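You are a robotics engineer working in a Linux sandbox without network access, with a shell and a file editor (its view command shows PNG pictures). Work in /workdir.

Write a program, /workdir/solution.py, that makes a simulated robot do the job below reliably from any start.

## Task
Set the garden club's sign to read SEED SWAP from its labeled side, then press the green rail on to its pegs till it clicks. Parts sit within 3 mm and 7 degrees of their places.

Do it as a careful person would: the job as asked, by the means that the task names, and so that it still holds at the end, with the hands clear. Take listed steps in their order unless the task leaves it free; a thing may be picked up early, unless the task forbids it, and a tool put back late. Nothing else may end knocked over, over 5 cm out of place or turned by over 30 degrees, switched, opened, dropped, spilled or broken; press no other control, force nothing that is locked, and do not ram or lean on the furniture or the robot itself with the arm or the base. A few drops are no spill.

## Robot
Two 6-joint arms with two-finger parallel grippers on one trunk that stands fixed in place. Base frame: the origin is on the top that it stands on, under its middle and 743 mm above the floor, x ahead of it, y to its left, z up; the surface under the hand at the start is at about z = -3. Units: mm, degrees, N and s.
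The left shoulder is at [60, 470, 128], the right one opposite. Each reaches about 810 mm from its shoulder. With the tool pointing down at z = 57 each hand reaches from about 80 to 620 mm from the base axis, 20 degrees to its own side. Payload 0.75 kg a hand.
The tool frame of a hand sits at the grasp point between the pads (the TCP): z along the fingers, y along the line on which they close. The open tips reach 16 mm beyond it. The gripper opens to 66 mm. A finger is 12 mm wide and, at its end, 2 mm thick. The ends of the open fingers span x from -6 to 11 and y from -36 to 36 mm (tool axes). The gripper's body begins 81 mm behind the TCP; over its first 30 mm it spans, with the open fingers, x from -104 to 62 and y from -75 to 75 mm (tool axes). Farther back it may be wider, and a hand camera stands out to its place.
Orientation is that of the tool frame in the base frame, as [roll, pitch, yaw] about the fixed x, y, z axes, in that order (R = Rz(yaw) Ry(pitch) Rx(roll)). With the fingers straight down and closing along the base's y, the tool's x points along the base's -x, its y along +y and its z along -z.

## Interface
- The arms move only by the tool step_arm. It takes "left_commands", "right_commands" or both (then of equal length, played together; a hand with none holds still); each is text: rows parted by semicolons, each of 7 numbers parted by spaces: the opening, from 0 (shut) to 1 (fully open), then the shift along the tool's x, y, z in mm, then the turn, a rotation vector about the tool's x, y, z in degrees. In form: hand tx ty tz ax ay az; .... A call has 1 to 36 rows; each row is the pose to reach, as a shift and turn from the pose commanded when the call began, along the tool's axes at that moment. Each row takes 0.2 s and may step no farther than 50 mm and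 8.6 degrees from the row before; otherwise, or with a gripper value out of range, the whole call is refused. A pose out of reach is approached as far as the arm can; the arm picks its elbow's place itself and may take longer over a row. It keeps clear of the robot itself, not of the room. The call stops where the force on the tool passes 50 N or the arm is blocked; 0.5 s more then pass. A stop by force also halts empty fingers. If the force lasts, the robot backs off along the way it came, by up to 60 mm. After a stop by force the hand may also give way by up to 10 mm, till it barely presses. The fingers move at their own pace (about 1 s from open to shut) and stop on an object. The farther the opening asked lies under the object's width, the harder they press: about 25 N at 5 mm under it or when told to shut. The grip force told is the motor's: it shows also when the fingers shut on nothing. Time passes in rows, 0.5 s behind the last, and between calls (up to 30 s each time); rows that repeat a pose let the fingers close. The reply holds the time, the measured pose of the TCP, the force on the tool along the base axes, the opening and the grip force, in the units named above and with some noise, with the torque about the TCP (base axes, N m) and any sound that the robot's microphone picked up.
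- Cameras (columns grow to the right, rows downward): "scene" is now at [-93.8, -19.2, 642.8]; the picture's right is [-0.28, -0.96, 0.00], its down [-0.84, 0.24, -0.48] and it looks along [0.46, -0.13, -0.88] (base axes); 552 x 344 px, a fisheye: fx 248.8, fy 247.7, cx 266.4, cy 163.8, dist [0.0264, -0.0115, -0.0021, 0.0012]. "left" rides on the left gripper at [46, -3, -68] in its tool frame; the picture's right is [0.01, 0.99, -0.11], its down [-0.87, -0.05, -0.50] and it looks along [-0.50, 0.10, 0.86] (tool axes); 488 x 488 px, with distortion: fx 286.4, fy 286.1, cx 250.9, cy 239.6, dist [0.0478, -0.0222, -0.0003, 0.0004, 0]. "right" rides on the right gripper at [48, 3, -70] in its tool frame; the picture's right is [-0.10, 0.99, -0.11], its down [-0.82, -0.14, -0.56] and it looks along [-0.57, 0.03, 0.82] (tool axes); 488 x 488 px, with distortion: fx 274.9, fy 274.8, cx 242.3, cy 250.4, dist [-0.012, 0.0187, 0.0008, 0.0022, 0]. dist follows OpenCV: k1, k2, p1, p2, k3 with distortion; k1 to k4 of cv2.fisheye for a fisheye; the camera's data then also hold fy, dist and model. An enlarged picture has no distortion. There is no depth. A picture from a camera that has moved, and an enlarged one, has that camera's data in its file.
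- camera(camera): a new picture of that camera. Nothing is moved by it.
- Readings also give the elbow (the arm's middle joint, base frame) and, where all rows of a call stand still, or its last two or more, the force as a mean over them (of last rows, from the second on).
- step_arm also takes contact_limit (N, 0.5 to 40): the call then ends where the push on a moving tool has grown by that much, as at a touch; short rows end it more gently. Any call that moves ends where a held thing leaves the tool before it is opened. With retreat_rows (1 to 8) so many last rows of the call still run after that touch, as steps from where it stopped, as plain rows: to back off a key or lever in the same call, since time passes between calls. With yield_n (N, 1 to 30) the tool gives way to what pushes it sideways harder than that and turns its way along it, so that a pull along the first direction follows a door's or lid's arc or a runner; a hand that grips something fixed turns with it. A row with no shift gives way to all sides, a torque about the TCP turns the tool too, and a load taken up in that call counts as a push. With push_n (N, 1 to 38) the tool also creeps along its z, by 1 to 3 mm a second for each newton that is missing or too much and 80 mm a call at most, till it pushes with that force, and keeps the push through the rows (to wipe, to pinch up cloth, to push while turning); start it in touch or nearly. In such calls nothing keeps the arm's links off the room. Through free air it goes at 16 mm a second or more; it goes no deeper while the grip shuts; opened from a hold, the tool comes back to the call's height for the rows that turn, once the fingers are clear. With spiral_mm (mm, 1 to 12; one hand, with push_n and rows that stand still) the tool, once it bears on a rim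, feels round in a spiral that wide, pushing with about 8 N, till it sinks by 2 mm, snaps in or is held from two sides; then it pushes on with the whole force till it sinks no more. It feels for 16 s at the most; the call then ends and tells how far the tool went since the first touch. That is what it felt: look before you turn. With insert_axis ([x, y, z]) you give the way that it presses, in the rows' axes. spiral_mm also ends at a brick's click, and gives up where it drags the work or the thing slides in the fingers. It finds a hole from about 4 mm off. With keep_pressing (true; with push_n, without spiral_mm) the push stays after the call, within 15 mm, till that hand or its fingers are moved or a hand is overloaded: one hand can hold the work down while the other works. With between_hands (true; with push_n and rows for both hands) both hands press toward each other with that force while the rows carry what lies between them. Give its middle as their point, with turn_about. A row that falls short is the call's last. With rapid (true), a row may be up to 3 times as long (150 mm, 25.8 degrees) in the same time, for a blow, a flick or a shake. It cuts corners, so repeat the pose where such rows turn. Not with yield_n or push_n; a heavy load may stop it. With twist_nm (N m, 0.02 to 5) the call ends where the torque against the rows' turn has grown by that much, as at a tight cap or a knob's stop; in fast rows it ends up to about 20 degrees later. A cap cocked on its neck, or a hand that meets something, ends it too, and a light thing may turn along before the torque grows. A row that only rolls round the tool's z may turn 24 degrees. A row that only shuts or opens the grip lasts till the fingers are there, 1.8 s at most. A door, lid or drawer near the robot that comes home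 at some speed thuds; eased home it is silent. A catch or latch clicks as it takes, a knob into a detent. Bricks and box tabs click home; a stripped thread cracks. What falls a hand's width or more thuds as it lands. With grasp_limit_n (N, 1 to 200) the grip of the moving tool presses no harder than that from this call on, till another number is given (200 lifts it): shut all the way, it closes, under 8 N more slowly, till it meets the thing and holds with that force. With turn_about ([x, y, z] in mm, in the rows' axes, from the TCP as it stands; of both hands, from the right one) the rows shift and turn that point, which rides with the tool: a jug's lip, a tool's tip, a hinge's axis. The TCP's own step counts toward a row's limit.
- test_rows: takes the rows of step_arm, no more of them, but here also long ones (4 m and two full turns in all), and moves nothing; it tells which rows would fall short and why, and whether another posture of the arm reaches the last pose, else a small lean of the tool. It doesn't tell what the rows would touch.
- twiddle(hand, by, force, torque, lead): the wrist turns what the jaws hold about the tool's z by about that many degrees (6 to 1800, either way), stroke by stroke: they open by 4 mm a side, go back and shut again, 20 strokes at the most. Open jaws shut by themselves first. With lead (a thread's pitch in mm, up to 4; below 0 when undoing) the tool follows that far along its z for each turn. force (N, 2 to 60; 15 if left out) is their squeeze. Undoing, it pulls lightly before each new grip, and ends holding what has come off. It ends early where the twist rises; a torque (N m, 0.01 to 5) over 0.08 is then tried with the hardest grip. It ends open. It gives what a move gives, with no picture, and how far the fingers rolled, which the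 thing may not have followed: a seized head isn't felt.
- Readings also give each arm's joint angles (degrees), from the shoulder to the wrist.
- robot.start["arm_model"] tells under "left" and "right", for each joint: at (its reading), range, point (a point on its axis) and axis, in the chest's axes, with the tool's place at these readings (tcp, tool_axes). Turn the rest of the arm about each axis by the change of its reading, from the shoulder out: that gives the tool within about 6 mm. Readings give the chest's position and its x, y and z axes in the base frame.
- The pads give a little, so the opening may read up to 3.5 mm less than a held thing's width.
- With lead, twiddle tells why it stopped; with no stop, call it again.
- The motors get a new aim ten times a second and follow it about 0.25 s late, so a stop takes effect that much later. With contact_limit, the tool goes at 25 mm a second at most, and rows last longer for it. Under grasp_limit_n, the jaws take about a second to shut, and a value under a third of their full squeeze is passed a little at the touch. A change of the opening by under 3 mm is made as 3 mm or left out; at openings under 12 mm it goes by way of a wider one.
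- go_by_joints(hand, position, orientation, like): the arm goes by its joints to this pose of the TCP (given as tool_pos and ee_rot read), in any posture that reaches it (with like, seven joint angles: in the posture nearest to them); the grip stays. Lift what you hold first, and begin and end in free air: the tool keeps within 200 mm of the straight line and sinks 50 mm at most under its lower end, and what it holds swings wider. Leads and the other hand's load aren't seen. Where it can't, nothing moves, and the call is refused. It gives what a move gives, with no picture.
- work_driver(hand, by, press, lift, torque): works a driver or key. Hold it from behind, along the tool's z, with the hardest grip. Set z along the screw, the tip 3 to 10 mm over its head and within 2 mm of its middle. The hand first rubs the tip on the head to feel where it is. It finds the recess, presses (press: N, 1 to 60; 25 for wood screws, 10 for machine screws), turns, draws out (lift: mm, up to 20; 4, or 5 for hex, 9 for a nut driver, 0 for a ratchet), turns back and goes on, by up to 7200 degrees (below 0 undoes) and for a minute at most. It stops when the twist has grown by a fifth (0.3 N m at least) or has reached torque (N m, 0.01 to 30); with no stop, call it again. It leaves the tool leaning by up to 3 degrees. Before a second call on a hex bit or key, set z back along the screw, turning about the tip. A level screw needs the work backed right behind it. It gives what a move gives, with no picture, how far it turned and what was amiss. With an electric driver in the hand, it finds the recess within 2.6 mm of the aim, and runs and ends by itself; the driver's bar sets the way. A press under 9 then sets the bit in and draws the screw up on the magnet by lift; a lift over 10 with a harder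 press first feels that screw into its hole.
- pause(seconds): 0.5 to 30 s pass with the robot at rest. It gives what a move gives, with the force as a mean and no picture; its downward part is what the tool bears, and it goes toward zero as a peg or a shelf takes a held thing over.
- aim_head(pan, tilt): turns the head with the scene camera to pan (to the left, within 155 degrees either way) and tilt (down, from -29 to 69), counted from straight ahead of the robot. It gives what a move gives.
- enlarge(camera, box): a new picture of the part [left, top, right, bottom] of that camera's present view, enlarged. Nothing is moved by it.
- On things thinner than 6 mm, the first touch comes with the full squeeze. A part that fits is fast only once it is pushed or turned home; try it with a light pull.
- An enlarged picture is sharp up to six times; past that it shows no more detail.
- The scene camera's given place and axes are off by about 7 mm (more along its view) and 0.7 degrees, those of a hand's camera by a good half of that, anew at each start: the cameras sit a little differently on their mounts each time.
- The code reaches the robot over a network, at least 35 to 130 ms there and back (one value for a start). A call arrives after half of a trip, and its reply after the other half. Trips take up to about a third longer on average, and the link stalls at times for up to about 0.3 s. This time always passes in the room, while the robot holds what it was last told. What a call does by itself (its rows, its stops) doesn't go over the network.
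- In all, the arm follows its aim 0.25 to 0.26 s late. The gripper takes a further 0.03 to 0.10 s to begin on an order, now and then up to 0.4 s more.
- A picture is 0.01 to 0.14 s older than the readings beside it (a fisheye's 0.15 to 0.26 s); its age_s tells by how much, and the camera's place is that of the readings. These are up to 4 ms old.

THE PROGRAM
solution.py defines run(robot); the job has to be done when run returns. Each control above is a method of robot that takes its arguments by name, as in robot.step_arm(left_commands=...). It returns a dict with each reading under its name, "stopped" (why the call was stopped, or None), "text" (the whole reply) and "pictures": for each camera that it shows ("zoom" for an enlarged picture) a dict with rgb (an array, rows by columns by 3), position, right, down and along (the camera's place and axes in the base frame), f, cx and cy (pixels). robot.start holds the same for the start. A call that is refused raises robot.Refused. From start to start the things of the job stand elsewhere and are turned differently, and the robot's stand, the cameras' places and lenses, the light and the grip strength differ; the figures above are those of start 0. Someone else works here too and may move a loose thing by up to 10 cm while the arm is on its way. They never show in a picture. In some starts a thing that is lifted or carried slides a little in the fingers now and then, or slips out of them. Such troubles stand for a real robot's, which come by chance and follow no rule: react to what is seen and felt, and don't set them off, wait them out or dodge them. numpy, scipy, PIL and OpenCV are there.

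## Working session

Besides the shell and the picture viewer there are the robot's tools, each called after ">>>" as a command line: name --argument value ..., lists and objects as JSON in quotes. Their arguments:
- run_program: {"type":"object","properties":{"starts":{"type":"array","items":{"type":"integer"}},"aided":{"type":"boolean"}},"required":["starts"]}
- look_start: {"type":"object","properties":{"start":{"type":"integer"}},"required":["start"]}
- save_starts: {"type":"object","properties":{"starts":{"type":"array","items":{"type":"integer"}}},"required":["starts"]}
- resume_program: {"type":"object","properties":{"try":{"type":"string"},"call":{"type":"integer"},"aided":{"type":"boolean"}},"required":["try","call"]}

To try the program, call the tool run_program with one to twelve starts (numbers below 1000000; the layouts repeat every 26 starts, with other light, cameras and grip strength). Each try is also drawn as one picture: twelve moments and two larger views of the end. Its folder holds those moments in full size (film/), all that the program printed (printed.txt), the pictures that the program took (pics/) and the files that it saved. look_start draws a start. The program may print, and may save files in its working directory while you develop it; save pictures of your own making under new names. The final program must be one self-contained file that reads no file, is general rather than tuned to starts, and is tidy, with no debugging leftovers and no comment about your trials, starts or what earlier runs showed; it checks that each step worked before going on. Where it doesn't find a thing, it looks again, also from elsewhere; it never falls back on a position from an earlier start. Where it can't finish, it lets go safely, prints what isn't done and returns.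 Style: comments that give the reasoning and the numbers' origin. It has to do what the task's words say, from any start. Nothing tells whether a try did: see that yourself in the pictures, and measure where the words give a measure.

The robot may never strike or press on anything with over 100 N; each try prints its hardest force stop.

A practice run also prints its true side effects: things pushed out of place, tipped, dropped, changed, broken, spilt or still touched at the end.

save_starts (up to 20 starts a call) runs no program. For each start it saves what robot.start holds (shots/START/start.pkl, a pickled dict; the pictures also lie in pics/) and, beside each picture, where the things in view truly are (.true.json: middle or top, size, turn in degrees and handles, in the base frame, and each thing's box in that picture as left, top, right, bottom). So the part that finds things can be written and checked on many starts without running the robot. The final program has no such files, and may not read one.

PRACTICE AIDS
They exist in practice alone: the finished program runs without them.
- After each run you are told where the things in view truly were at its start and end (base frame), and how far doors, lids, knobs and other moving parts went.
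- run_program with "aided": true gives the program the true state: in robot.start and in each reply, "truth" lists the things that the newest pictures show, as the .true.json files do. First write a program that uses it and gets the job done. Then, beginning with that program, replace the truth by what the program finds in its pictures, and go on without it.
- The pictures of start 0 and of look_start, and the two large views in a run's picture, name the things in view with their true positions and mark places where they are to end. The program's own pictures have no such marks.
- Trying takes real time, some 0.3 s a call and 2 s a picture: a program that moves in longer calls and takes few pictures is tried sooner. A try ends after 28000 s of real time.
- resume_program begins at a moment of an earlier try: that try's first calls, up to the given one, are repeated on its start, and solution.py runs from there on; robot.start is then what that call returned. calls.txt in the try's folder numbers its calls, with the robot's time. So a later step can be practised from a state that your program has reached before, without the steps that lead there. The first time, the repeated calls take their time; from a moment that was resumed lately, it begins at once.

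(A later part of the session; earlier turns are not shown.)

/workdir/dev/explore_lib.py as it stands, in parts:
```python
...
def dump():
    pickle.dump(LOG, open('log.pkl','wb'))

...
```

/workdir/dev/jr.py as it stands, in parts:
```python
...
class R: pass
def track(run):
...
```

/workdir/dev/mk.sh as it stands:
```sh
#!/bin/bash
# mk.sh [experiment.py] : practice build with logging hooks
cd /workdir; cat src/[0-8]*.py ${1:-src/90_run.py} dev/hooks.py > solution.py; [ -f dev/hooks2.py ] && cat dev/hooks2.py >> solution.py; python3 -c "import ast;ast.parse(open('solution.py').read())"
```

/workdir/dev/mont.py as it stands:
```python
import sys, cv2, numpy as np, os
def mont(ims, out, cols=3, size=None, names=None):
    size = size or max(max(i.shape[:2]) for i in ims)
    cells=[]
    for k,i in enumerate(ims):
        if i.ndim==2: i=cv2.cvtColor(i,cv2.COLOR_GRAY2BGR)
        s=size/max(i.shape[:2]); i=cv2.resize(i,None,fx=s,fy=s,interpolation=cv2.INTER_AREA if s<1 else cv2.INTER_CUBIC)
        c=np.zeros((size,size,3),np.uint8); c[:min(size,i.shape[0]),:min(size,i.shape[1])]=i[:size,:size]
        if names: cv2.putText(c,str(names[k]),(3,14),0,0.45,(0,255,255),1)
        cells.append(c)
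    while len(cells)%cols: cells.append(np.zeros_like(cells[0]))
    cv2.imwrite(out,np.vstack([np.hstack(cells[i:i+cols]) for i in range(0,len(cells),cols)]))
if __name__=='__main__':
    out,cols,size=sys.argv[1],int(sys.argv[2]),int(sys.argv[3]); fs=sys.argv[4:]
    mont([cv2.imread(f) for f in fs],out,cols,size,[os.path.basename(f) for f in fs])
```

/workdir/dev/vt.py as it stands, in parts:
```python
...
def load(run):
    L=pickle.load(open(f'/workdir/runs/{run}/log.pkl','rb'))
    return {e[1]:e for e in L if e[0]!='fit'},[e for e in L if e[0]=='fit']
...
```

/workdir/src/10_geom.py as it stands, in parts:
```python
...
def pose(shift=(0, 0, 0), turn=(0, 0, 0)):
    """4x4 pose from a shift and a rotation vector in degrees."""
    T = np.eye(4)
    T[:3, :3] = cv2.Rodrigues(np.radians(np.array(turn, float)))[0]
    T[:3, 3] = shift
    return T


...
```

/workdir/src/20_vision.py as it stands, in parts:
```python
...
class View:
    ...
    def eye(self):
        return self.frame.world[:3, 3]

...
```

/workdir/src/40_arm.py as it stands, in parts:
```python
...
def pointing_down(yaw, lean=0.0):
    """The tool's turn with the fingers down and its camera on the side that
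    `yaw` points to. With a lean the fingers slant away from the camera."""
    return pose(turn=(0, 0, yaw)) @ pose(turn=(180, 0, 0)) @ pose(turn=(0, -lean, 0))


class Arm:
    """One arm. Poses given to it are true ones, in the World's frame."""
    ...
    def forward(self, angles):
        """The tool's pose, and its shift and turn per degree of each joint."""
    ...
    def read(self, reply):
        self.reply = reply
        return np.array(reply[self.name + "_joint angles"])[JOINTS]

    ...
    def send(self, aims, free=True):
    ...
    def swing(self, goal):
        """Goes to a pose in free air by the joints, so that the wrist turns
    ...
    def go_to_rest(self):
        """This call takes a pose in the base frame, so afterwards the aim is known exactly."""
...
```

View /workdir/start0/pics/000_scene.png

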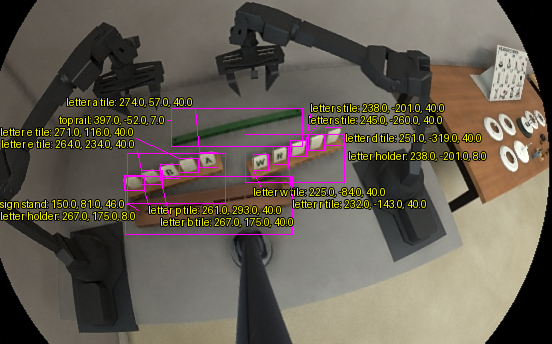

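```bash
cd /workdir && for r in 010_start1 010_start2 010_start4 010_start8 006_start0; do echo $r; grep -E "MOVE|\] in \[|seated" runs/$r/printed.txt | cut -c1-90; done
```

```text
010_start1
[19] MOVE r22:16+>2-
[32] TRUTH MOVED letter holderTrue [252 162 7 -85.] [252 160 7 -85.]
[58] in [-2.48 -0.36 0.85 -0.98 -1.27 -0.05] [-1.4, -3.7, 2.7]
[61] seated [-1.8 0.09 0.15 -0.23 -0.39 -0.12]
[62] MOVE r12:17+>3+
[101] in [-2.87 3.4 14.05 -1.02 0.45 -0.41] [-6.3, -8.7, 24.5]
[104] seated [-0.27 0.36 -0.43 -0.36 -0.63 0.53]
[105] MOVE l:13+>17+
[118] TRUTH MOVED letter holderTrue [252 160 7 -85.] [250 162 7 -84.]
[129] in [-1.52 -0.51 3.5 0.95 1.32 0.14] [-1.1, 1.7, 2.3]
[132] seated [-1.33 -0.4 -0.23 1.22 -0.23 0.39]
[133] MOVE r12:17+>5+
[159] in [0.42 -0.6 1.67 -2.61 -1.64 0.42] [-0.8, -0.8, 2.9]
[162] seated [-0.74 -0.11 -0.1 0.6 0.18 -0.11]
[163] MOVE r:11->6+
[191] in [0.6 -0.62 1.48 -3.9 -1.42 0.23] [-1.5, 0.6, 3.9]
[194] seated [-0.42 -0.16 -0.3 -1.53 0.29 -0.08]
[195] MOVE r:12+>4-
[207] TRUTH MOVED letter holderFalse [348 -260 7 -86.] [346 -261 7 -87.]
[224] in [-0.03 -0.46 4.48 -1.46 0.01 0.05] [-0.4, -1.6, 2.0]
[227] seated [-0.2 -0.27 0 0.06 0.23 0.03]
[228] MOVE r-12:10->7+
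[263] in [-0.07 3.79 10.86 -1.16 -0.61 0.6] [-16.3, -4.0, 41.8]
[266] seated [-0.22 0.46 -0.91 -0.56 -0.22 -0.49]
[267] MOVE l:14+>17+
[285] TRUTH MOVED letter holderTrue [250 162 7 -84.] [247 165 7 -84.]
[311] in [-0.08 -0.37 0.64 -0.32 -1.01 0.08] [-1.1, 1.1, 3.0]
[314] seated [0.19 -0.21 -0.33 -0.58 0.04 0.8]
[315] MOVE r12:17+>1-
[326] TRUTH MOVED letter holderTrue [247 165 7 -84.] [246 162 7 -84.]
[327] TRUTH MOVED letter holderTrue [246 162 7 -84.] [245 158 7 -84.]
[340] in [0.28 -0.21 2.92 -1.84 -0.75 0.19] [-0.4, -1.1, 1.9]
[343] seated [0.41 -0.22 0.27 -0.57 0.22 0.06]
[344] MOVE r:8+>0-
[354] TRUTH MOVED letter holderFalse [346 -261 7 -87.] [343 -263 7 -86.]
[381] in [0.4 -0.31 3.01 -0.91 -0.74 -0.02] [-3.3, -6.8, 0.8]
[384] seated [0.54 -0.01 0.16 0.14 -0.26 0.44]
[401] TRUTH MOVED top rail [478 -162 6 101.] [475 -162 6 101.]
010_start2
[19] MOVE r12:13->1+
[29] TRUTH MOVED letter holderFalse [327 -217 1 -76.] [325 -219 1 -75.]
[43] in [0.93 -0.38 3.76 0.39 -1.88 -0.04] [0.2, -0.6, 3.0]
[46] seated [0.14 0.06 0.41 0.12 -0.45 0.04]
[47] MOVE l22:9->6-
[58] TRUTH MOVED letter holderTrue [291 222 1 -86.] [289 222 1 -85.]
[85] in [-1.18 0.15 2.82 -1.01 1.49 0.23] [-2.6, 9.8, 2.2]
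[88] seated [-0.08 0.25 0.5 0.02 -0.01 -0.04]
[89] MOVE l12:8+>5-
[110] in [-1.08 -0.16 1.91 -0.13 0.96 -0.48] [-1.4, 8.8, 1.0]
[113] seated [-0.58 -0.22 0.45 -0.09 0.14 -0.58]
[114] MOVE r:17+>4-
[125] TRUTH MOVED letter holderFalse [325 -219 1 -75.] [323 -220 1 -76.]
[152] in [0.77 -0.39 3.33 -0.65 -0.63 -0.21] [-0.8, -4.6, 2.3]
[155] seated [-0.13 -0.22 0.42 -0.37 0.41 -0.05]
[156] MOVE l:11->3-
[194] in [-0.73 -0.36 3.69 -0.38 1.13 0.18] [-1.3, 6.5, 1.7]
[197] seated [-0.02 -0.26 0.25 -0.27 0.41 0.02]
[198] MOVE r:3+>7+
[214] TRUTH MOVED sign stand [147 -14 37 -87.] [146 -16 37 -87.]
[227] in [0.91 -0.03 3.22 -0.7 -1.47 0.01] [-0.2, 0.5, 3.3]
[230] seated [-0.06 -0.13 0.37 0.02 0.04 0.31]
[231] MOVE r:15+>2+
[252] in [0.62 -0.44 3.26 0 -1.33 0.01] [-0.5, -1.2, 3.6]
[255] seated [-0.68 0.04 0.24 0.04 0.22 -0.32]
[256] MOVE r:16+>3+
[280] in [0.97 -0.22 3.56 -0.08 -1.41 -0.21] [0.2, 2.0, 4.6]
[283] seated [-0.2 -0.25 0.22 0.03 0.34 -0.24]
[284] MOVE l:12->0-
[312] in [-0.5 0.09 3.23 -0.42 1.53 -0.46] [-0.1, -1.7, 5.3]
[315] seated [-0.03 0.19 0.2 0.04 -0.06 0.11]
[327] TRUTH MOVED top rail [402 -80 0 99.] [404 -79 0 99.]
010_start4
[19] MOVE r12:11->2+
[56] in [-1.46 -0.01 1.2 0.44 -0.91 0.09] [-0.1, 1.3, 4.4]
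[59] seated [-0.78 -0.05 0.11 0.37 -0.23 0.32]
[60] MOVE l22:17+>7-
[71] TRUTH MOVED letter holderTrue [269 259 7 -82.] [268 262 7 -82.]
[98] in [4.34 0.85 13.74 0.31 -2.26 -0.17] [-3.5, 13.7, 8.8]
010_start8
[19] MOVE r:16+>0+
[29] TRUTH MOVED letter holderFalse [312 -282 4 -92.] [310 -282 4 -92.]
[43] in [-1.31 0.01 2.25 0.89 1.11 0.05] [-0.6, 0.4, 3.7]
[46] seated [-0.49 0 -0.41 0.21 0.34 0.34]
[47] MOVE l:12->6+
[79] in [3.52 -0.33 3.11 -1.02 -0.28 -0.06] [-0.5, 0.7, 2.5]
[82] seated [-0.47 -0.13 0.24 -0.23 0.08 -0.33]
[83] MOVE r:17->1+
[121] in [1.97 0.27 2.61 1.04 1.83 0.15] [0.1, 1.6, 4.1]
[124] seated [-0.72 0.08 -0.67 0.37 0.18 0.31]
[125] MOVE l:8->7+
[156] in [-0.32 0.1 3.65 -0.2 -1.26 0.08] [0.2, 3.4, 2.0]
[159] seated [-0.3 0 0.1 -0.02 0.6 -0.11]
[160] MOVE l:11->4+
[187] in [-0.13 0.24 3.59 -0.36 -0.4 -0.09] [-0.2, -1.4, 3.7]
[190] seated [-0.5 -0.05 0.1 -0.33 0.2 -0.94]
[191] MOVE r:13+>5-
[204] TRUTH MOVED letter holderFalse [310 -282 4 -92.] [308 -284 4 -91.]
[221] in [0.51 -0.18 5.15 0.57 1.18 -0.17] [0.6, 2.5, 3.5]
[224] seated [0.25 -0.75 -0.04 -0.33 -0.72 0.31]
[225] MOVE l22:9->2+
[236] TRUTH MOVED letter holderTrue [300 139 4 -88.] [297 140 4 -87.]
[263] in [-3.6 -2.02 14.22 -0.75 0.68 0.46] [-2.1, 9.3, 8.2]
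006_start0
[19] MOVE l:9+>2-
[46] in [0.46 0.22 3.43 -1.35 2.81 -0.35] [0.7, -0.9, 3.5]
[49] seated [0.61 -0.08 -2.31 -0.15 0.08 -0.18]
[50] MOVE l:11+>1-
[74] in [0.2 -0.16 2.62 -0.9 1.76 0.06] [0.4, 1.0, 4.2]
[77] seated [0.31 -0.33 -2.15 -0.21 0.28 0.04]
[78] MOVE r:16->4+
[111] in [0.13 0.11 5.12 -0.19 0.04 -0.02] [-1.7, -8.0, 0.9]
[114] seated [-0.4 0.2 -2.08 0.16 0.31 0.08]
[115] MOVE r:15->5+
[144] in [0.24 -0.01 5.1 -0.73 -0.8 0.14] [-2.1, -7.5, 2.1]
[147] seated [2.04 0.1 -2.18 0.11 1.12 0.05]
```

View /workdir/runs/010_start1/film.png

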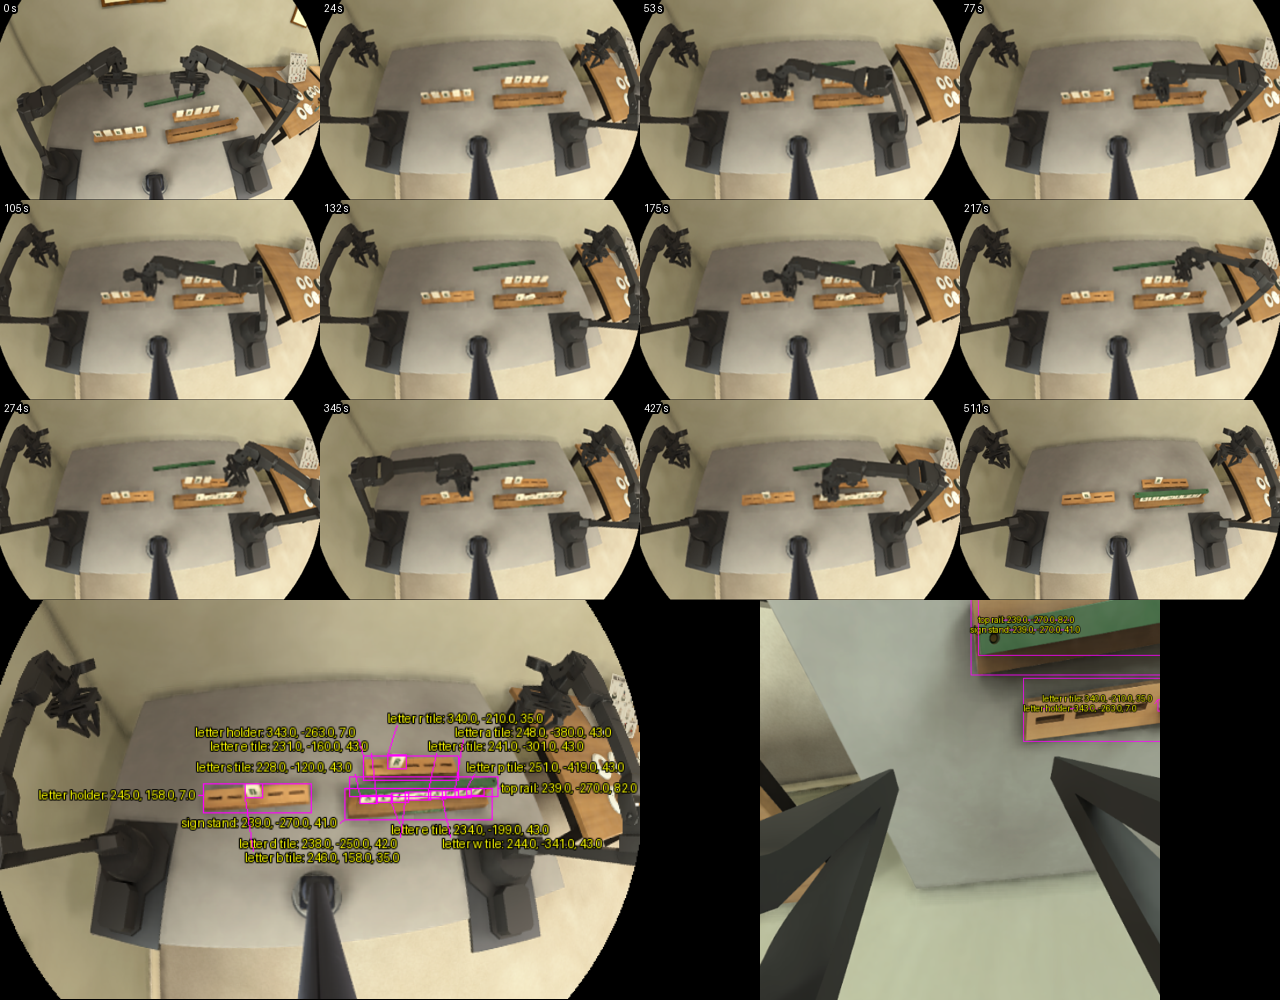

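```bash
cd /workdir/dev && cat > t11.py <<'E'
from vt import *
import sys
calls,fits=load(sys.argv[1]); last=None
for n in sorted(k for k in calls if k>0):
    for t in calls[n][3].get('truth',[]):
        if t['name']==sys.argv[2]:
            s=str({k:t[k] for k in t if k not in('box','name','size')})
            if s!=last and int(sys.argv[3])<=n<=int(sys.argv[4]): print(n,s)
            last=s
E
python3 t11.py 010_start1 "letter d tile" 95 999; python3 t11.py 010_start1 "letter p tile" 255 999; python3 jr.py 010_start1 80 104; python3 jr.py 010_start1 244 266; sed -n '/^\[24[4-9]/,/^\[266/p' ../runs/010_start1/printed.txt | grep -v look; cd ../runs/010_start1; python3 ../../dev/mont.py /workdir/tmp/a.png 3 480 fit_097.jpg fit_098.jpg fit_101.jpg fit_104.jpg fit_263.jpg fit_266.jpg
```

```text
96 {'centre': [237.0, -239.0, 60.0], 'yaw': -86.0, 'tilt': 0, 'foot_top_z': [30.0, 90.0]}
99 {'centre': [240.0, -236.0, 56.0], 'yaw': -87.0, 'tilt': 0, 'foot_top_z': [26.0, 86.0]}
102 {'centre': [232.0, -238.0, 55.0], 'yaw': -87.0, 'tilt': 15, 'foot_top_z': [24.0, 86.0]}
105 {'centre': [237.0, -251.0, 43.0], 'yaw': -86.0, 'tilt': 57, 'foot_top_z': [11.0, 75.0]}
157 {'centre': [237.0, -251.0, 43.0], 'yaw': -86.0, 'tilt': 57, 'foot_top_z': [11.0, 74.0]}
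213 {'centre': [238.0, -251.0, 42.0], 'yaw': -86.0, 'tilt': 72, 'foot_top_z': [16.0, 68.0]}
216 {'centre': [237.0, -249.0, 42.0], 'yaw': -86.0, 'tilt': 77, 'foot_top_z': [17.0, 66.0]}
341 {'centre': [237.0, -250.0, 42.0], 'yaw': -86.0, 'tilt': 79, 'foot_top_z': [19.0, 66.0]}
455 {'centre': [237.0, -250.0, 42.0], 'yaw': -86.0, 'tilt': 78, 'foot_top_z': [19.0, 66.0]}
460 {'centre': [238.0, -250.0, 42.0], 'yaw': -86.0, 'tilt': 78, 'foot_top_z': [19.0, 66.0]}
255 {'centre': [250.0, -420.0, 62.0], 'yaw': -86.0, 'tilt': 0, 'foot_top_z': [32.0, 92.0]}
258 {'centre': [251.0, -420.0, 61.0], 'yaw': -86.0, 'tilt': 0, 'foot_top_z': [31.0, 91.0]}
261 {'centre': [255.0, -419.0, 56.0], 'yaw': -86.0, 'tilt': 4, 'foot_top_z': [25.0, 86.0]}
264 {'centre': [247.0, -420.0, 55.0], 'yaw': -86.0, 'tilt': 12, 'foot_top_z': [24.0, 85.0]}
267 {'centre': [251.0, -419.0, 43.0], 'yaw': -86.0, 'tilt': 1, 'foot_top_z': [12.0, 73.0]}
268 {'centre': [250.0, -419.0, 43.0], 'yaw': -86.0, 'tilt': 0, 'foot_top_z': [12.0, 73.0]}
454 {'centre': [251.0, -419.0, 43.0], 'yaw': -86.0, 'tilt': 0, 'foot_top_z': [12.0, 73.0]}
455 {'centre': [250.0, -419.0, 43.0], 'yaw': -86.0, 'tilt': 0, 'foot_top_z': [12.0, 73.0]}
467 {'centre': [251.0, -419.0, 43.0], 'yaw': -86.0, 'tilt': 0, 'foot_top_z': [12.0, 73.0]}
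80 r 12 daim -20.18 -56.64  78.18   5.03 -19.94 -22.31 | dq -20.20 -56.30  77.40   4.80 -19.60 -22.20 | lag -0.10 -0.85 -0.16  0.20 -0.30  0.04 | [ 48 -16 120   6  68 -50]
82 r  4 daim   0.75   3.87   5.05  -0.54  -7.83  -0.13 | dq   0.70   3.00   5.00  -0.50  -8.10   0.10 | lag -0.04  0.01 -0.11  0.16 -0.03 -0.19 | [ 49 -14 125   5  60 -50]
84 r  6 daim  -0.27   5.23   5.80   2.01 -10.31  -2.69 | dq  -0.10   5.10   5.80   1.70 -10.40  -2.20 | lag -0.21  0.15 -0.11  0.47  0.06 -0.68 | [ 49  -8 131   7  50 -52]
87 r  2 daim  -0.08  -0.00   0.00  -0.00  -0.05  -0.44 | dq   0.00   0.50   0.00   0.00   0.00  -0.50 | lag -0.29 -0.36 -0.11  0.47  0.01 -0.63 | [ 49  -8 131   7  50 -53]
90 r  2 daim  -0.05  -0.00   0.00   0.00  -0.15  -0.02 | dq   0.00   0.00   0.00   0.00   0.00   0.00 | lag -0.33 -0.36 -0.11  0.47 -0.14 -0.64 | [ 49  -8 131   7  50 -53]
93 r  2 daim  -0.05   0.00  -0.00  -0.00  -0.03  -0.01 | dq   0.00   0.10   0.00   0.30  -0.20  -0.40 | lag -0.38 -0.46 -0.11  0.17  0.02 -0.25 | [ 49  -8 131   7  50 -53]
96 r  2 daim  -0.21  -0.00   0.00   0.00  -0.06   0.41 | dq  -0.20   0.00   0.00   0.00   0.00   0.00 | lag -0.39 -0.46 -0.11  0.17 -0.03  0.16 | [ 49  -8 131   7  50 -53]
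99 r  7 daim   0.15   3.19   0.00  -0.00  -1.41  -0.58 | dq  -0.30   1.20  -0.20   0.50  -1.00  -0.30 | lag  0.06  1.54  0.09 -0.33 -0.44 -0.12 | [ 48  -7 131   8  49 -53]
102 r  3 daim   0.00   0.00   0.00   0.00   0.00   0.00 | dq   0.00   1.40   0.20  -0.20  -0.20   0.00 | lag  0.06  0.14 -0.11 -0.13 -0.24 -0.12 | [ 48  -5 131   7  48 -53]
244 r  3 daim  -0.36   4.09   5.05  -0.17  -7.19   1.68 | dq  -0.50   3.20   4.90  -0.10  -6.50   1.10 | lag -0.31  0.14 -0.06 -0.11 -0.49 -0.31 | [ 29 -24 134 -16  77 -62]
246 r  6 daim   0.48   5.37   6.49  -0.99 -11.73   2.27 | dq   0.30   4.90   6.60  -0.80 -11.80   2.00 | lag -0.13  0.61 -0.17 -0.30 -0.41 -0.04 | [ 29 -19 141 -16  65 -60]
249 r  2 daim  -0.87  -0.00   0.00  -0.00  -0.12  -1.11 | dq  -0.60   0.10   0.10   0.00  -0.10  -0.90 | lag -0.40  0.51 -0.27 -0.30 -0.43 -0.25 | [ 28 -19 141 -16  65 -61]
252 r  2 daim  -0.08  -0.00  -0.00   0.00  -0.15   0.75 | dq   0.00   0.10   0.00  -0.10   0.00   0.70 | lag -0.48  0.41 -0.27 -0.20 -0.58 -0.20 | [ 28 -19 141 -17  65 -60]
255 r  2 daim   0.03   0.00  -0.00   0.00  -0.12   0.17 | dq   0.00   0.40   0.00   0.00  -0.20   0.20 | lag -0.45  0.01 -0.27 -0.20 -0.51 -0.23 | [ 28 -19 141 -17  65 -60]
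258 r  2 daim  -0.00   0.00  -0.00   0.00  -0.20   0.13 | dq   0.00   0.20   0.00  -0.10  -0.20   0.10 | lag -0.45 -0.19 -0.27 -0.10 -0.50 -0.20 | [ 28 -19 141 -17  64 -60]
261 r  7 daim  -0.23   5.04   0.00  -0.00  -1.84   0.04 | dq  -0.10   2.80  -0.50  -0.40  -1.10   0.00 | lag -0.58  2.05  0.23  0.30 -1.24 -0.16 | [ 28 -16 140 -17  63 -60]
264 r  3 daim   0.00   0.00   0.00   0.00   0.00   0.00 | dq  -0.20   1.90   0.40   0.30  -1.20   0.10 | lag -0.38  0.15 -0.17 -0.00 -0.04 -0.26 | [ 28 -14 141 -17  62 -60]
[245] mid [0.75 -1.74 71.76 0.05 0.18 -0.68]
[248] low [-1.82 -0.71 21.51 0.42 0.6 0.24]
[251] low [-0.05 -0.65 20.84 0.28 0.43 0.77]
[254] low [0.19 -0.55 20.65 0.38 0.33 0.13]
[257] low [0.28 -0.56 19.09 0.17 0.18 0.07]
[260] low [0.15 -0.02 18.52 0.24 0.21 0.19]
[263] in [-0.07 3.79 10.86 -1.16 -0.61 0.6] [-16.3, -4.0, 41.8]
```

View /workdir/tmp/a.png

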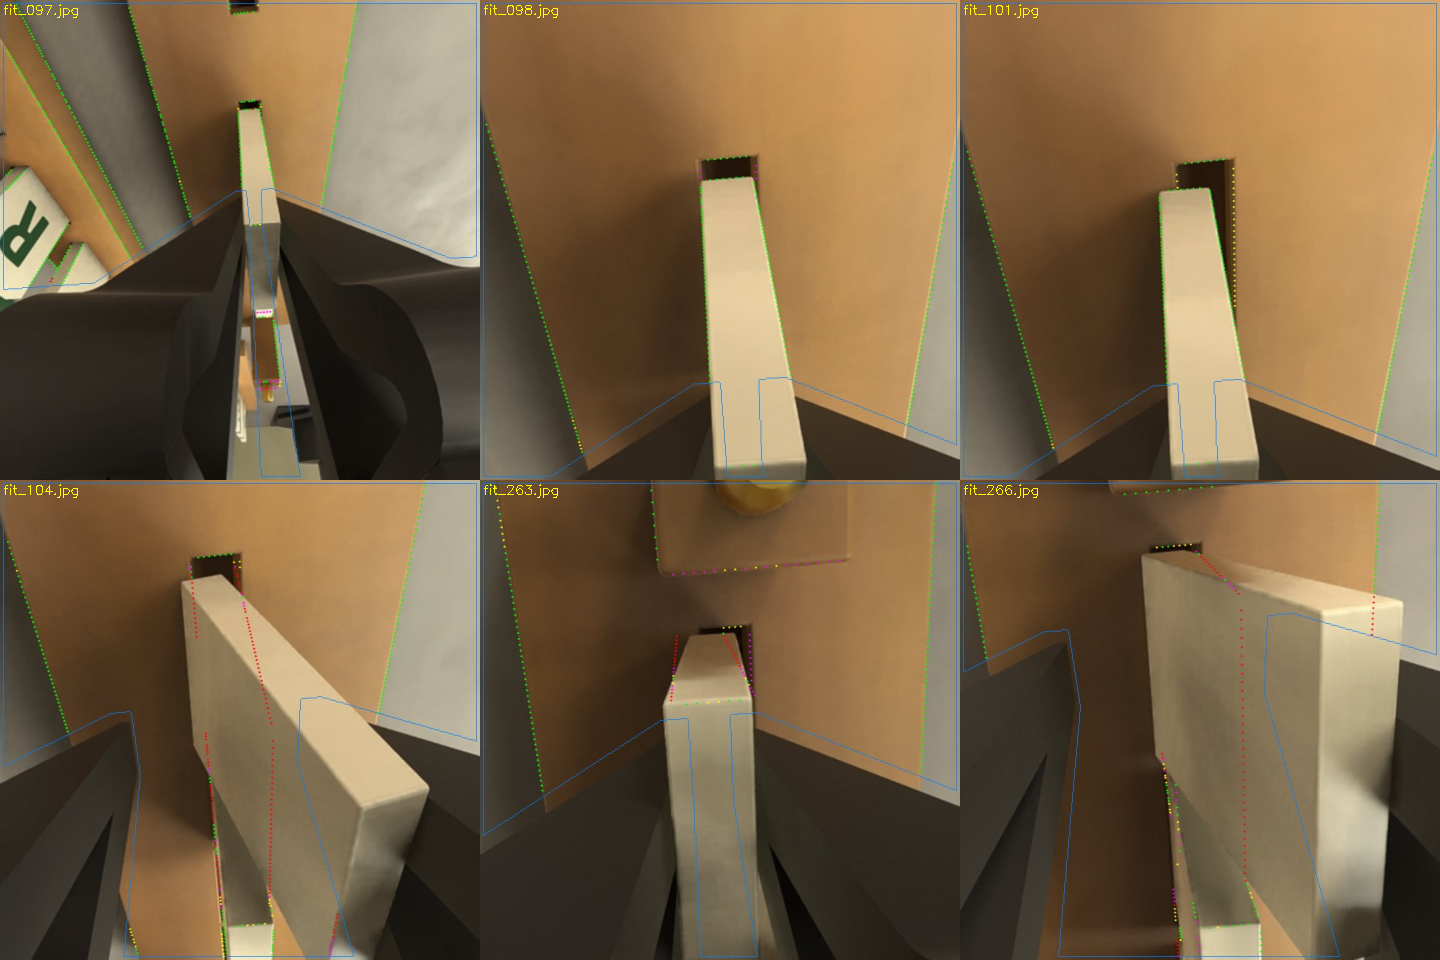

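```bash
cd /workdir && cat > dev/x4.py <<'E'
def run(robot):
    arms=[Arm(robot,'left'),Arm(robot,'right')]
    for a in arms: a.go_to_rest()
    a=arms[1]; D=[]
    def go(aims,tag):
        a.send(aims,False); r=a.reply
        D.append((tag,r['time'],a.aim.copy(),a.read(r),r['right_tool_pos'],r['right_ee_rot'],r['right_elbow'],r['right_wrist_force']))
    for k,p in enumerate(([237,-239,200],[260,60,200])):
        a.swing(pose(p)@pointing_down(-90,0)); a0=a.aim.copy()
        for j,amp in enumerate((0.8,2.4,1.8,1.2,1.2,1.2)):
            for s in list(np.linspace(0,1,9))+list(np.linspace(1,-1,25))+[-1]*4+list(np.linspace(-1,1,25))+[1]*4+[0]:
                go([a0+np.eye(6)[j]*amp*s],(k,j))
    import pickle; pickle.dump(D,open('D.pkl','wb'))
E
dev/mk.sh dev/x4.py
```

```text
(no output)
```

>>> run_program --starts '[1]' --aided true

```text
start 1: the program ran to its end; ended at 346 s after 411 calls; force stops 0; side effects: none; picture: runs/011_start1/film.png
truly, at the start (base frame, mm): sign stand middle [239.0, -270.0, 41.0], turned -86.0 degrees; letter p tile middle [348.0, -260.0, 35.0], turned 93.0 degrees; letter e tile middle [257.0, 109.0, 35.0], turned 95.0 degrees; letter s tile middle [356.0, -366.0, 35.0], turned 93.0 degrees; letter w tile middle [242.0, 267.0, 35.0], turned -85.0 degrees; letter d tile middle [262.0, 57.0, 35.0], turned -84.0 degrees; letter s tile middle [341.0, -155.0, 35.0], turned 94.0 degrees; letter a tile middle [352.0, -313.0, 35.0], turned 94.0 degrees; letter e tile middle [247.0, 215.0, 35.0], turned 96.0 degrees; top rail middle [478.0, -162.0, 6.0], turned 101.0 degrees; letter r tile middle [344.0, -208.0, 35.0], turned -86.0 degrees; letter b tile middle [252.0, 162.0, 35.0], turned -85.0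 degrees; letter holder middle [252.0, 162.0, 7.0], turned -85.0 degrees; letter holder middle [348.0, -260.0, 7.0], turned -86.0 degrees
truly, at the end (base frame, mm): sign stand middle [239.0, -270.0, 41.0], turned -86.0 degrees; letter p tile middle [348.0, -260.0, 35.0], turned 93.0 degrees; letter e tile middle [257.0, 109.0, 35.0], turned 95.0 degrees; letter w tile middle [242.0, 267.0, 35.0], turned -85.0 degrees; letter d tile middle [262.0, 57.0, 35.0], turned -84.0 degrees; letter s tile middle [341.0, -155.0, 35.0], turned 94.0 degrees; letter a tile middle [352.0, -313.0, 35.0], turned 94.0 degrees; letter e tile middle [247.0, 215.0, 35.0], turned 96.0 degrees; top rail middle [478.0, -162.0, 6.0], turned 101.0 degrees; letter r tile middle [344.0, -208.0, 35.0], turned -86.0 degrees; letter holder middle [348.0, -260.0, 7.0], turned -86.0 degrees; letter b tile middle [252.0, 162.0, 35.0], turned -85.0 degrees; letter holder middle [252.0, 162.0, 7.0], turned -85.0 degrees
                                                                                                                                                                                                                                                                                                                                                                                                                                                                                                                                                                                                                                                                                                                                                                                                                                                                                                                                                                                                                                                                                                                                                                                                                                                                                                                                                                                                                                                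                                                                                                                                                                                                                                                                                                                                                                                                                                                                                                                                                                                                                                                                                                                                                                                                                                                                                                                                                                                                                                                                                                                                                  .
```

```bash
cd /workdir/dev && cat > plot.py <<'E'
import cv2,numpy as np
COL=[(0,0,220),(0,150,0),(220,0,0),(0,160,220),(200,0,200),(160,160,0),(0,0,0)]
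def plot(series,title='',size=(400,300),xl=None,yl=None,line=True,grid=0.5):
    im=np.full((size[1],size[0],3),255,np.uint8)
    X=np.concatenate([s[0] for s in series]); Y=np.concatenate([s[1] for s in series])
    xl=xl or (X.min(),X.max()); yl=yl or (Y.min()-1e-3,Y.max()+1e-3)
    f=lambda x,y:(int(10+(x-xl[0])/(xl[1]-xl[0])*(size[0]-20)),int(size[1]-10-(y-yl[0])/(yl[1]-yl[0])*(size[1]-30)))
    for g in np.arange(np.ceil(yl[0]/grid),yl[1]/grid)*grid:
        cv2.line(im,f(xl[0],g),f(xl[1],g),(120,)*3 if abs(g)<1e-9 else (215,)*3); cv2.putText(im,'%g'%round(g,3),f(xl[0],g),0,.33,(90,90,90))
    for i,(x,y) in enumerate(series):
        P=np.array([f(a,b) for a,b in zip(x,y)])
        if line: cv2.polylines(im,[P],False,COL[i%7],1,cv2.LINE_AA)
        for p in P: cv2.circle(im,tuple(int(v) for v in p),2,COL[i%7],-1)
    cv2.putText(im,title+' x %.2g..%.2g'%xl,(5,13),0,.45,(0,0,0)); cv2.rectangle(im,(0,0),size,(0,0,0))
    return im
def tile(ims,cols,out):
    while len(ims)%cols: ims.append(ims[0]*0)
    cv2.imwrite(out,np.vstack([np.hstack(ims[i:i+cols]) for i in range(0,len(ims),cols)]))
E
cat > t12.py <<'E'
from plot import *
import pickle
D=pickle.load(open('../runs/011_start1/D.pkl','rb')); print(len(D)); ims=[]
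for tag in sorted(set(d[0] for d in D)):
    d=[x for x in D if x[0]==tag]; A=np.array([x[2] for x in d]); Q=np.array([x[3] for x in d]); n=np.arange(len(d))
    ims.append(plot([(n,A[:,j]-Q[:,j]) for j in range(6)],str(tag)+' lag (r g b o m c)',size=(520,330)))
tile(ims,3,'../tmp/a.png')
E
head -c 600 ../runs/011_start1/printed.txt; python3 t12.py
```

```text
CRASH Trouble("a place is out of the right arm's reach") [('run', 1316), ('run', 1260), ('swing', 828), ('motor_angles', 752)]
cpu 1 s                                                                                                                                                                                                                                                                                                                                                                                                                                                                                  Traceback (most recent call last):
  File "/workdir/dev/t12.py", line 3, in <module>
    D=pickle.load(open('../runs/011_start1/D.pkl','rb')); print(len(D)); ims=[]
                  ~~~~^^^^^^^^^^^^^^^^^^^^^^^^^^^^^^^^^
FileNotFoundError: [Errno 2] No such file or directory: '../runs/011_start1/D.pkl'
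```

```bash
cd /workdir/dev && cat > t12.py <<'E'
from jr import *
from plot import *
T=track('011_start1')[1:]; print(len(T),T[0][6],T[1][7]-T[0][7]); ims=[]
for j in range(6):
    d=T[68*j:68*j+68]; n=np.arange(68); L=np.array([x[5] for x in d]); Q=np.array([x[6] for x in d])
    ims.append(plot([(n,L[:,k]) for k in range(6)]+[(n,Q[:,j]-Q[0,j])],'joint %d lag (r g b o m c), black q'%j,size=(520,400)))
tile(ims,3,'../tmp/a.png')
E
python3 t12.py
```

```text
408 [ 52.9 -12.4 109.1  -0.2  83.3 -37.2] 0.9000000000000004
```

View /workdir/tmp/a.png

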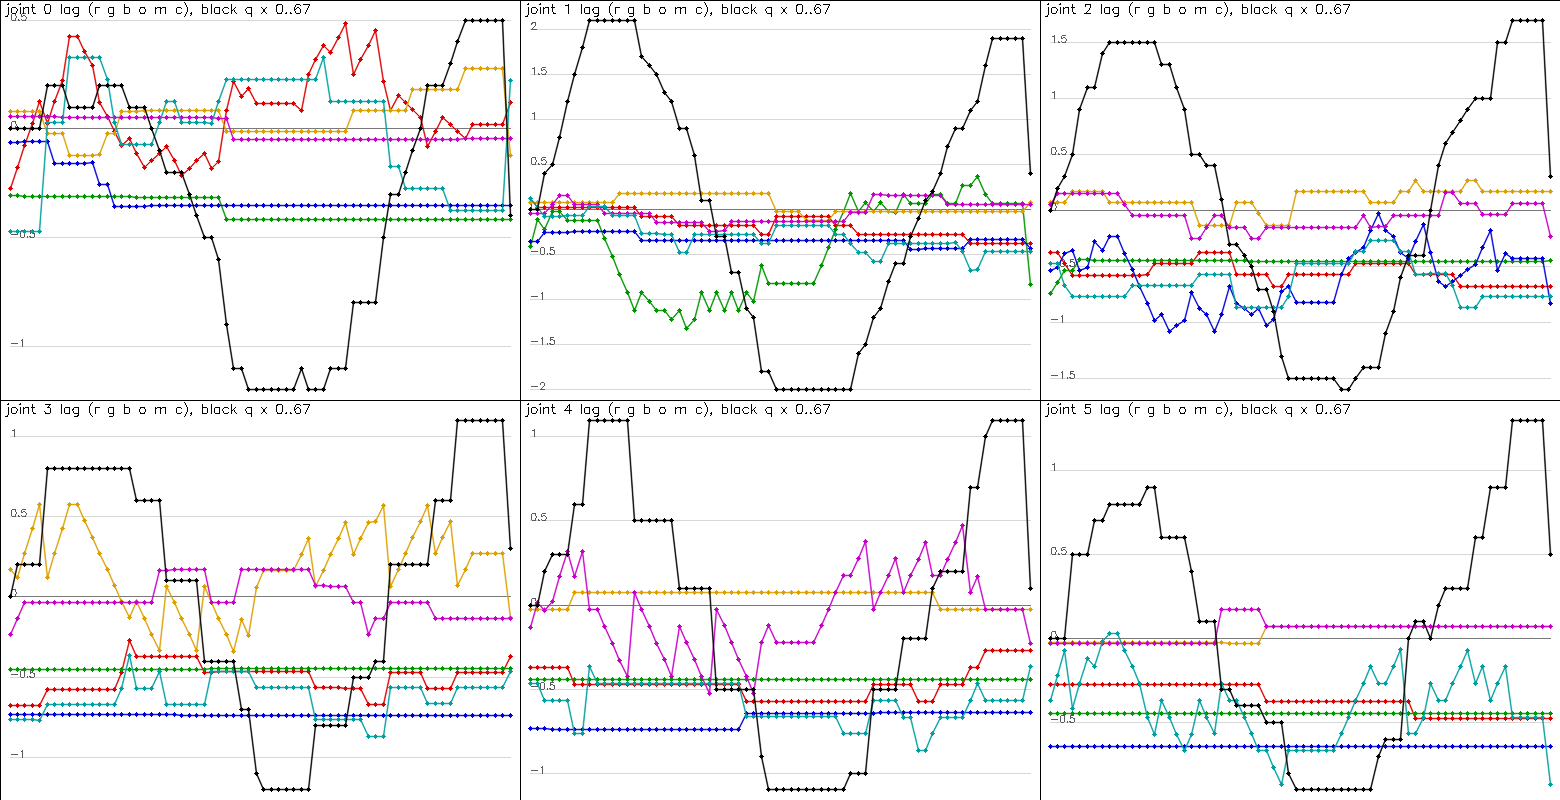

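```bash
cd /workdir/dev && cat > t13.py <<'E'
from jr import *
from plot import *
T=track('011_start1')[1:]; calls,_=load('011_start1'); r=R(); r.start=calls[0][3]; a=Arm(r,'right'); ims=[]
tau=[]
for t in T:
    rep=calls[t[0]][3]; J=a.forward(t[6])[1]
    tau.append(-(np.degrees(J[:3]).T@np.array(rep['right_wrist_force'])/1000+J[3:].T@np.array(rep['right_wrist_torque'])))
tau=np.array(tau); L=np.array([t[5] for t in T]); n=np.arange(len(T))
for j in range(6):
    s=slice(68*j,68*j+68); k=np.polyfit(L[s,j],tau[s,j],1); print(j,k,np.std(np.diff(tau[:,j]))/1.4)
    ims.append(plot([(n,L[:,j]),(n,tau[:,j])],'joint %d red lag, green torque'%j,size=(780,330)))
tile(ims,2,'../tmp/a.png'); print(calls[100][3]['text']); print(calls[100][2]); print(a.pivots, a.model_tool[:3,3])
E
python3 t13.py
```

```text
0 [-0.01 -0.01] 0.145602516574736
1 [1.06 0.59] 0.20518786198457176
2 [5.75 3.86] 0.6291014756944671
3 [ 0.42 -0.03] 0.10308389873322174
4 [2.08 0.28] 0.2838509049318245
5 [0.03 0.02] 0.022156569790028682
time: 87.8
left_tool_pos: [291.5, 499.4, 256.8]
left_ee_rot: [-179.9, -1.1, -179.9]
left_wrist_force: [7.1, 0.2, 5.4]
left_wrist_torque: [-0.04, 0.25, 0.0]
left_gripper_width: 66.0
left_gripper_force: 0.0
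left_joint angles: [-7.2, -22.8, 0.0, 107.3, 0.0, 96.6, -7.1]
left_elbow: [-0.9, 461.9, 428.0]
right_tool_pos: [235.1, -240.4, 200.9]
right_ee_rot: [-179.7, 0.0, -89.8]
right_wrist_force: [4.6, 6.6, 3.0]
right_wrist_torque: [-0.16, 0.24, -0.01]
right_gripper_width: 66.0
right_gripper_force: 0.0
right_joint angles: [52.8, -13.0, 0.0, 109.4, -0.3, 83.5, -37.4]
right_elbow: [54.0, -478.0, 434.0]
right joints allow a turn about the tool's z of: [210.0, -130.0]
chest position: [-0.1, 0.1, 128.1]
chest axes: [[1.0, 0.0, 0.0], [0.0, 1.0, 0.0], [0.0, 0.0, 1.0]]
head pan, tilt: [-4.8, 47.2]
{'right_commands': '1.000 0.199 0.151 -1.019 0.122 -0.158 0.000'}
[[  59.99 -469.89   80.1 ]
 [  59.99 -469.89  128.1 ]
 [ 129.38 -384.57  413.5 ]
 [ 255.45 -229.35  417.  ]
 [ 318.43 -151.74  418.7 ]
 [ 317.73 -153.04  313.9 ]] [ 317.13 -154.24  218.9 ]
```

View /workdir/tmp/a.png

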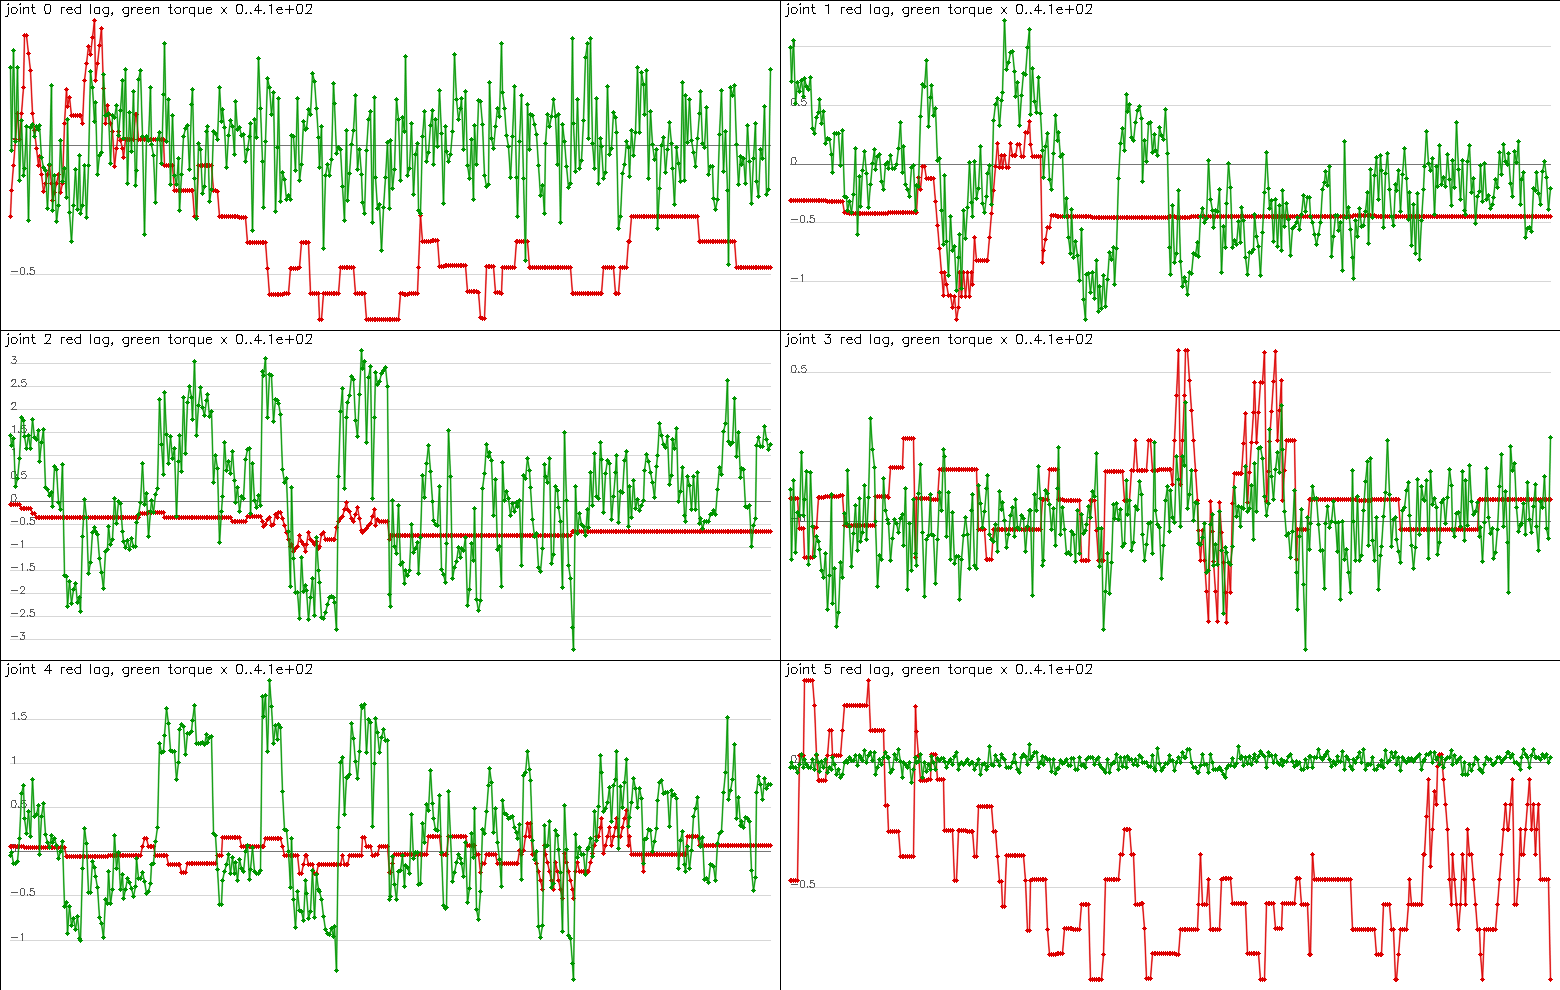

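```bash
cd /workdir && cat > dev/x4.py <<'E'
PAT=[[0.4,0.4],[1.2,0],[1.0,1.0,0],[-2,-2,0.4,0.4,0.4,0],[2.2,-1.9,1.6,-1.3,1.0,-0.7,0.4,0],[1.6,-1.0,0.5,0],[1.8,1.8,-1.5,-1.5,1.2,1.2,-0.9,-0.9,0.6,0.6,0]]
def run(robot):
    arms=[Arm(robot,'left'),Arm(robot,'right')]
    for a in arms: a.go_to_rest()
    a=arms[1]; D=[]; rng=np.random.default_rng(1); band=np.array([0.2,0.7,0.45,0.42,0.45,0.3])
    import pickle
    for k,(p,l) in enumerate((([237,-239,170],0),([260,20,170],-12))):
        a.swing(pose(p)@pointing_down(-90,l)); q0=a.read(a.reply); c=np.array([0,-0.6,-0.5,0,0,0])
        for n in range(25*len(PAT)):
            q=a.read(a.reply); step=rng.uniform(0.08,0.5,6)*np.sign(rng.normal(0,0.6,6)+q0-q); pat=PAT[n%len(PAT)]
            a.send([q+step+c+x*band*np.sign(step) for x in pat],False)
            err=a.read(a.reply)-q-step; D.append((k,n%len(PAT),step,err,c.copy(),q)); c=c-0.3*err
        pickle.dump(D,open('D.pkl','wb'))
E
dev/mk.sh dev/x4.py
cat > dev/t14.py <<'E'
import pickle,sys,numpy as np
for run in sys.argv[1:]:
    D=pickle.load(open(f'../runs/{run}/D.pkl','rb'))
    for k in (0,1):
        d=[x for x in D if x[0]==k][7:]; print(run,d[0][5],'centre',np.mean([x[4] for x in d],0).round(2))
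        for p in sorted(set(x[1] for x in d)):
            E=np.array([x[3]*np.sign(x[2]) for x in d if x[1]==p]); print(' ',p,' | '.join('%5.2f~%.2f'%(m,s) for m,s in zip(E.mean(0),E.std(0))))
E
```

```text
(no output)
```

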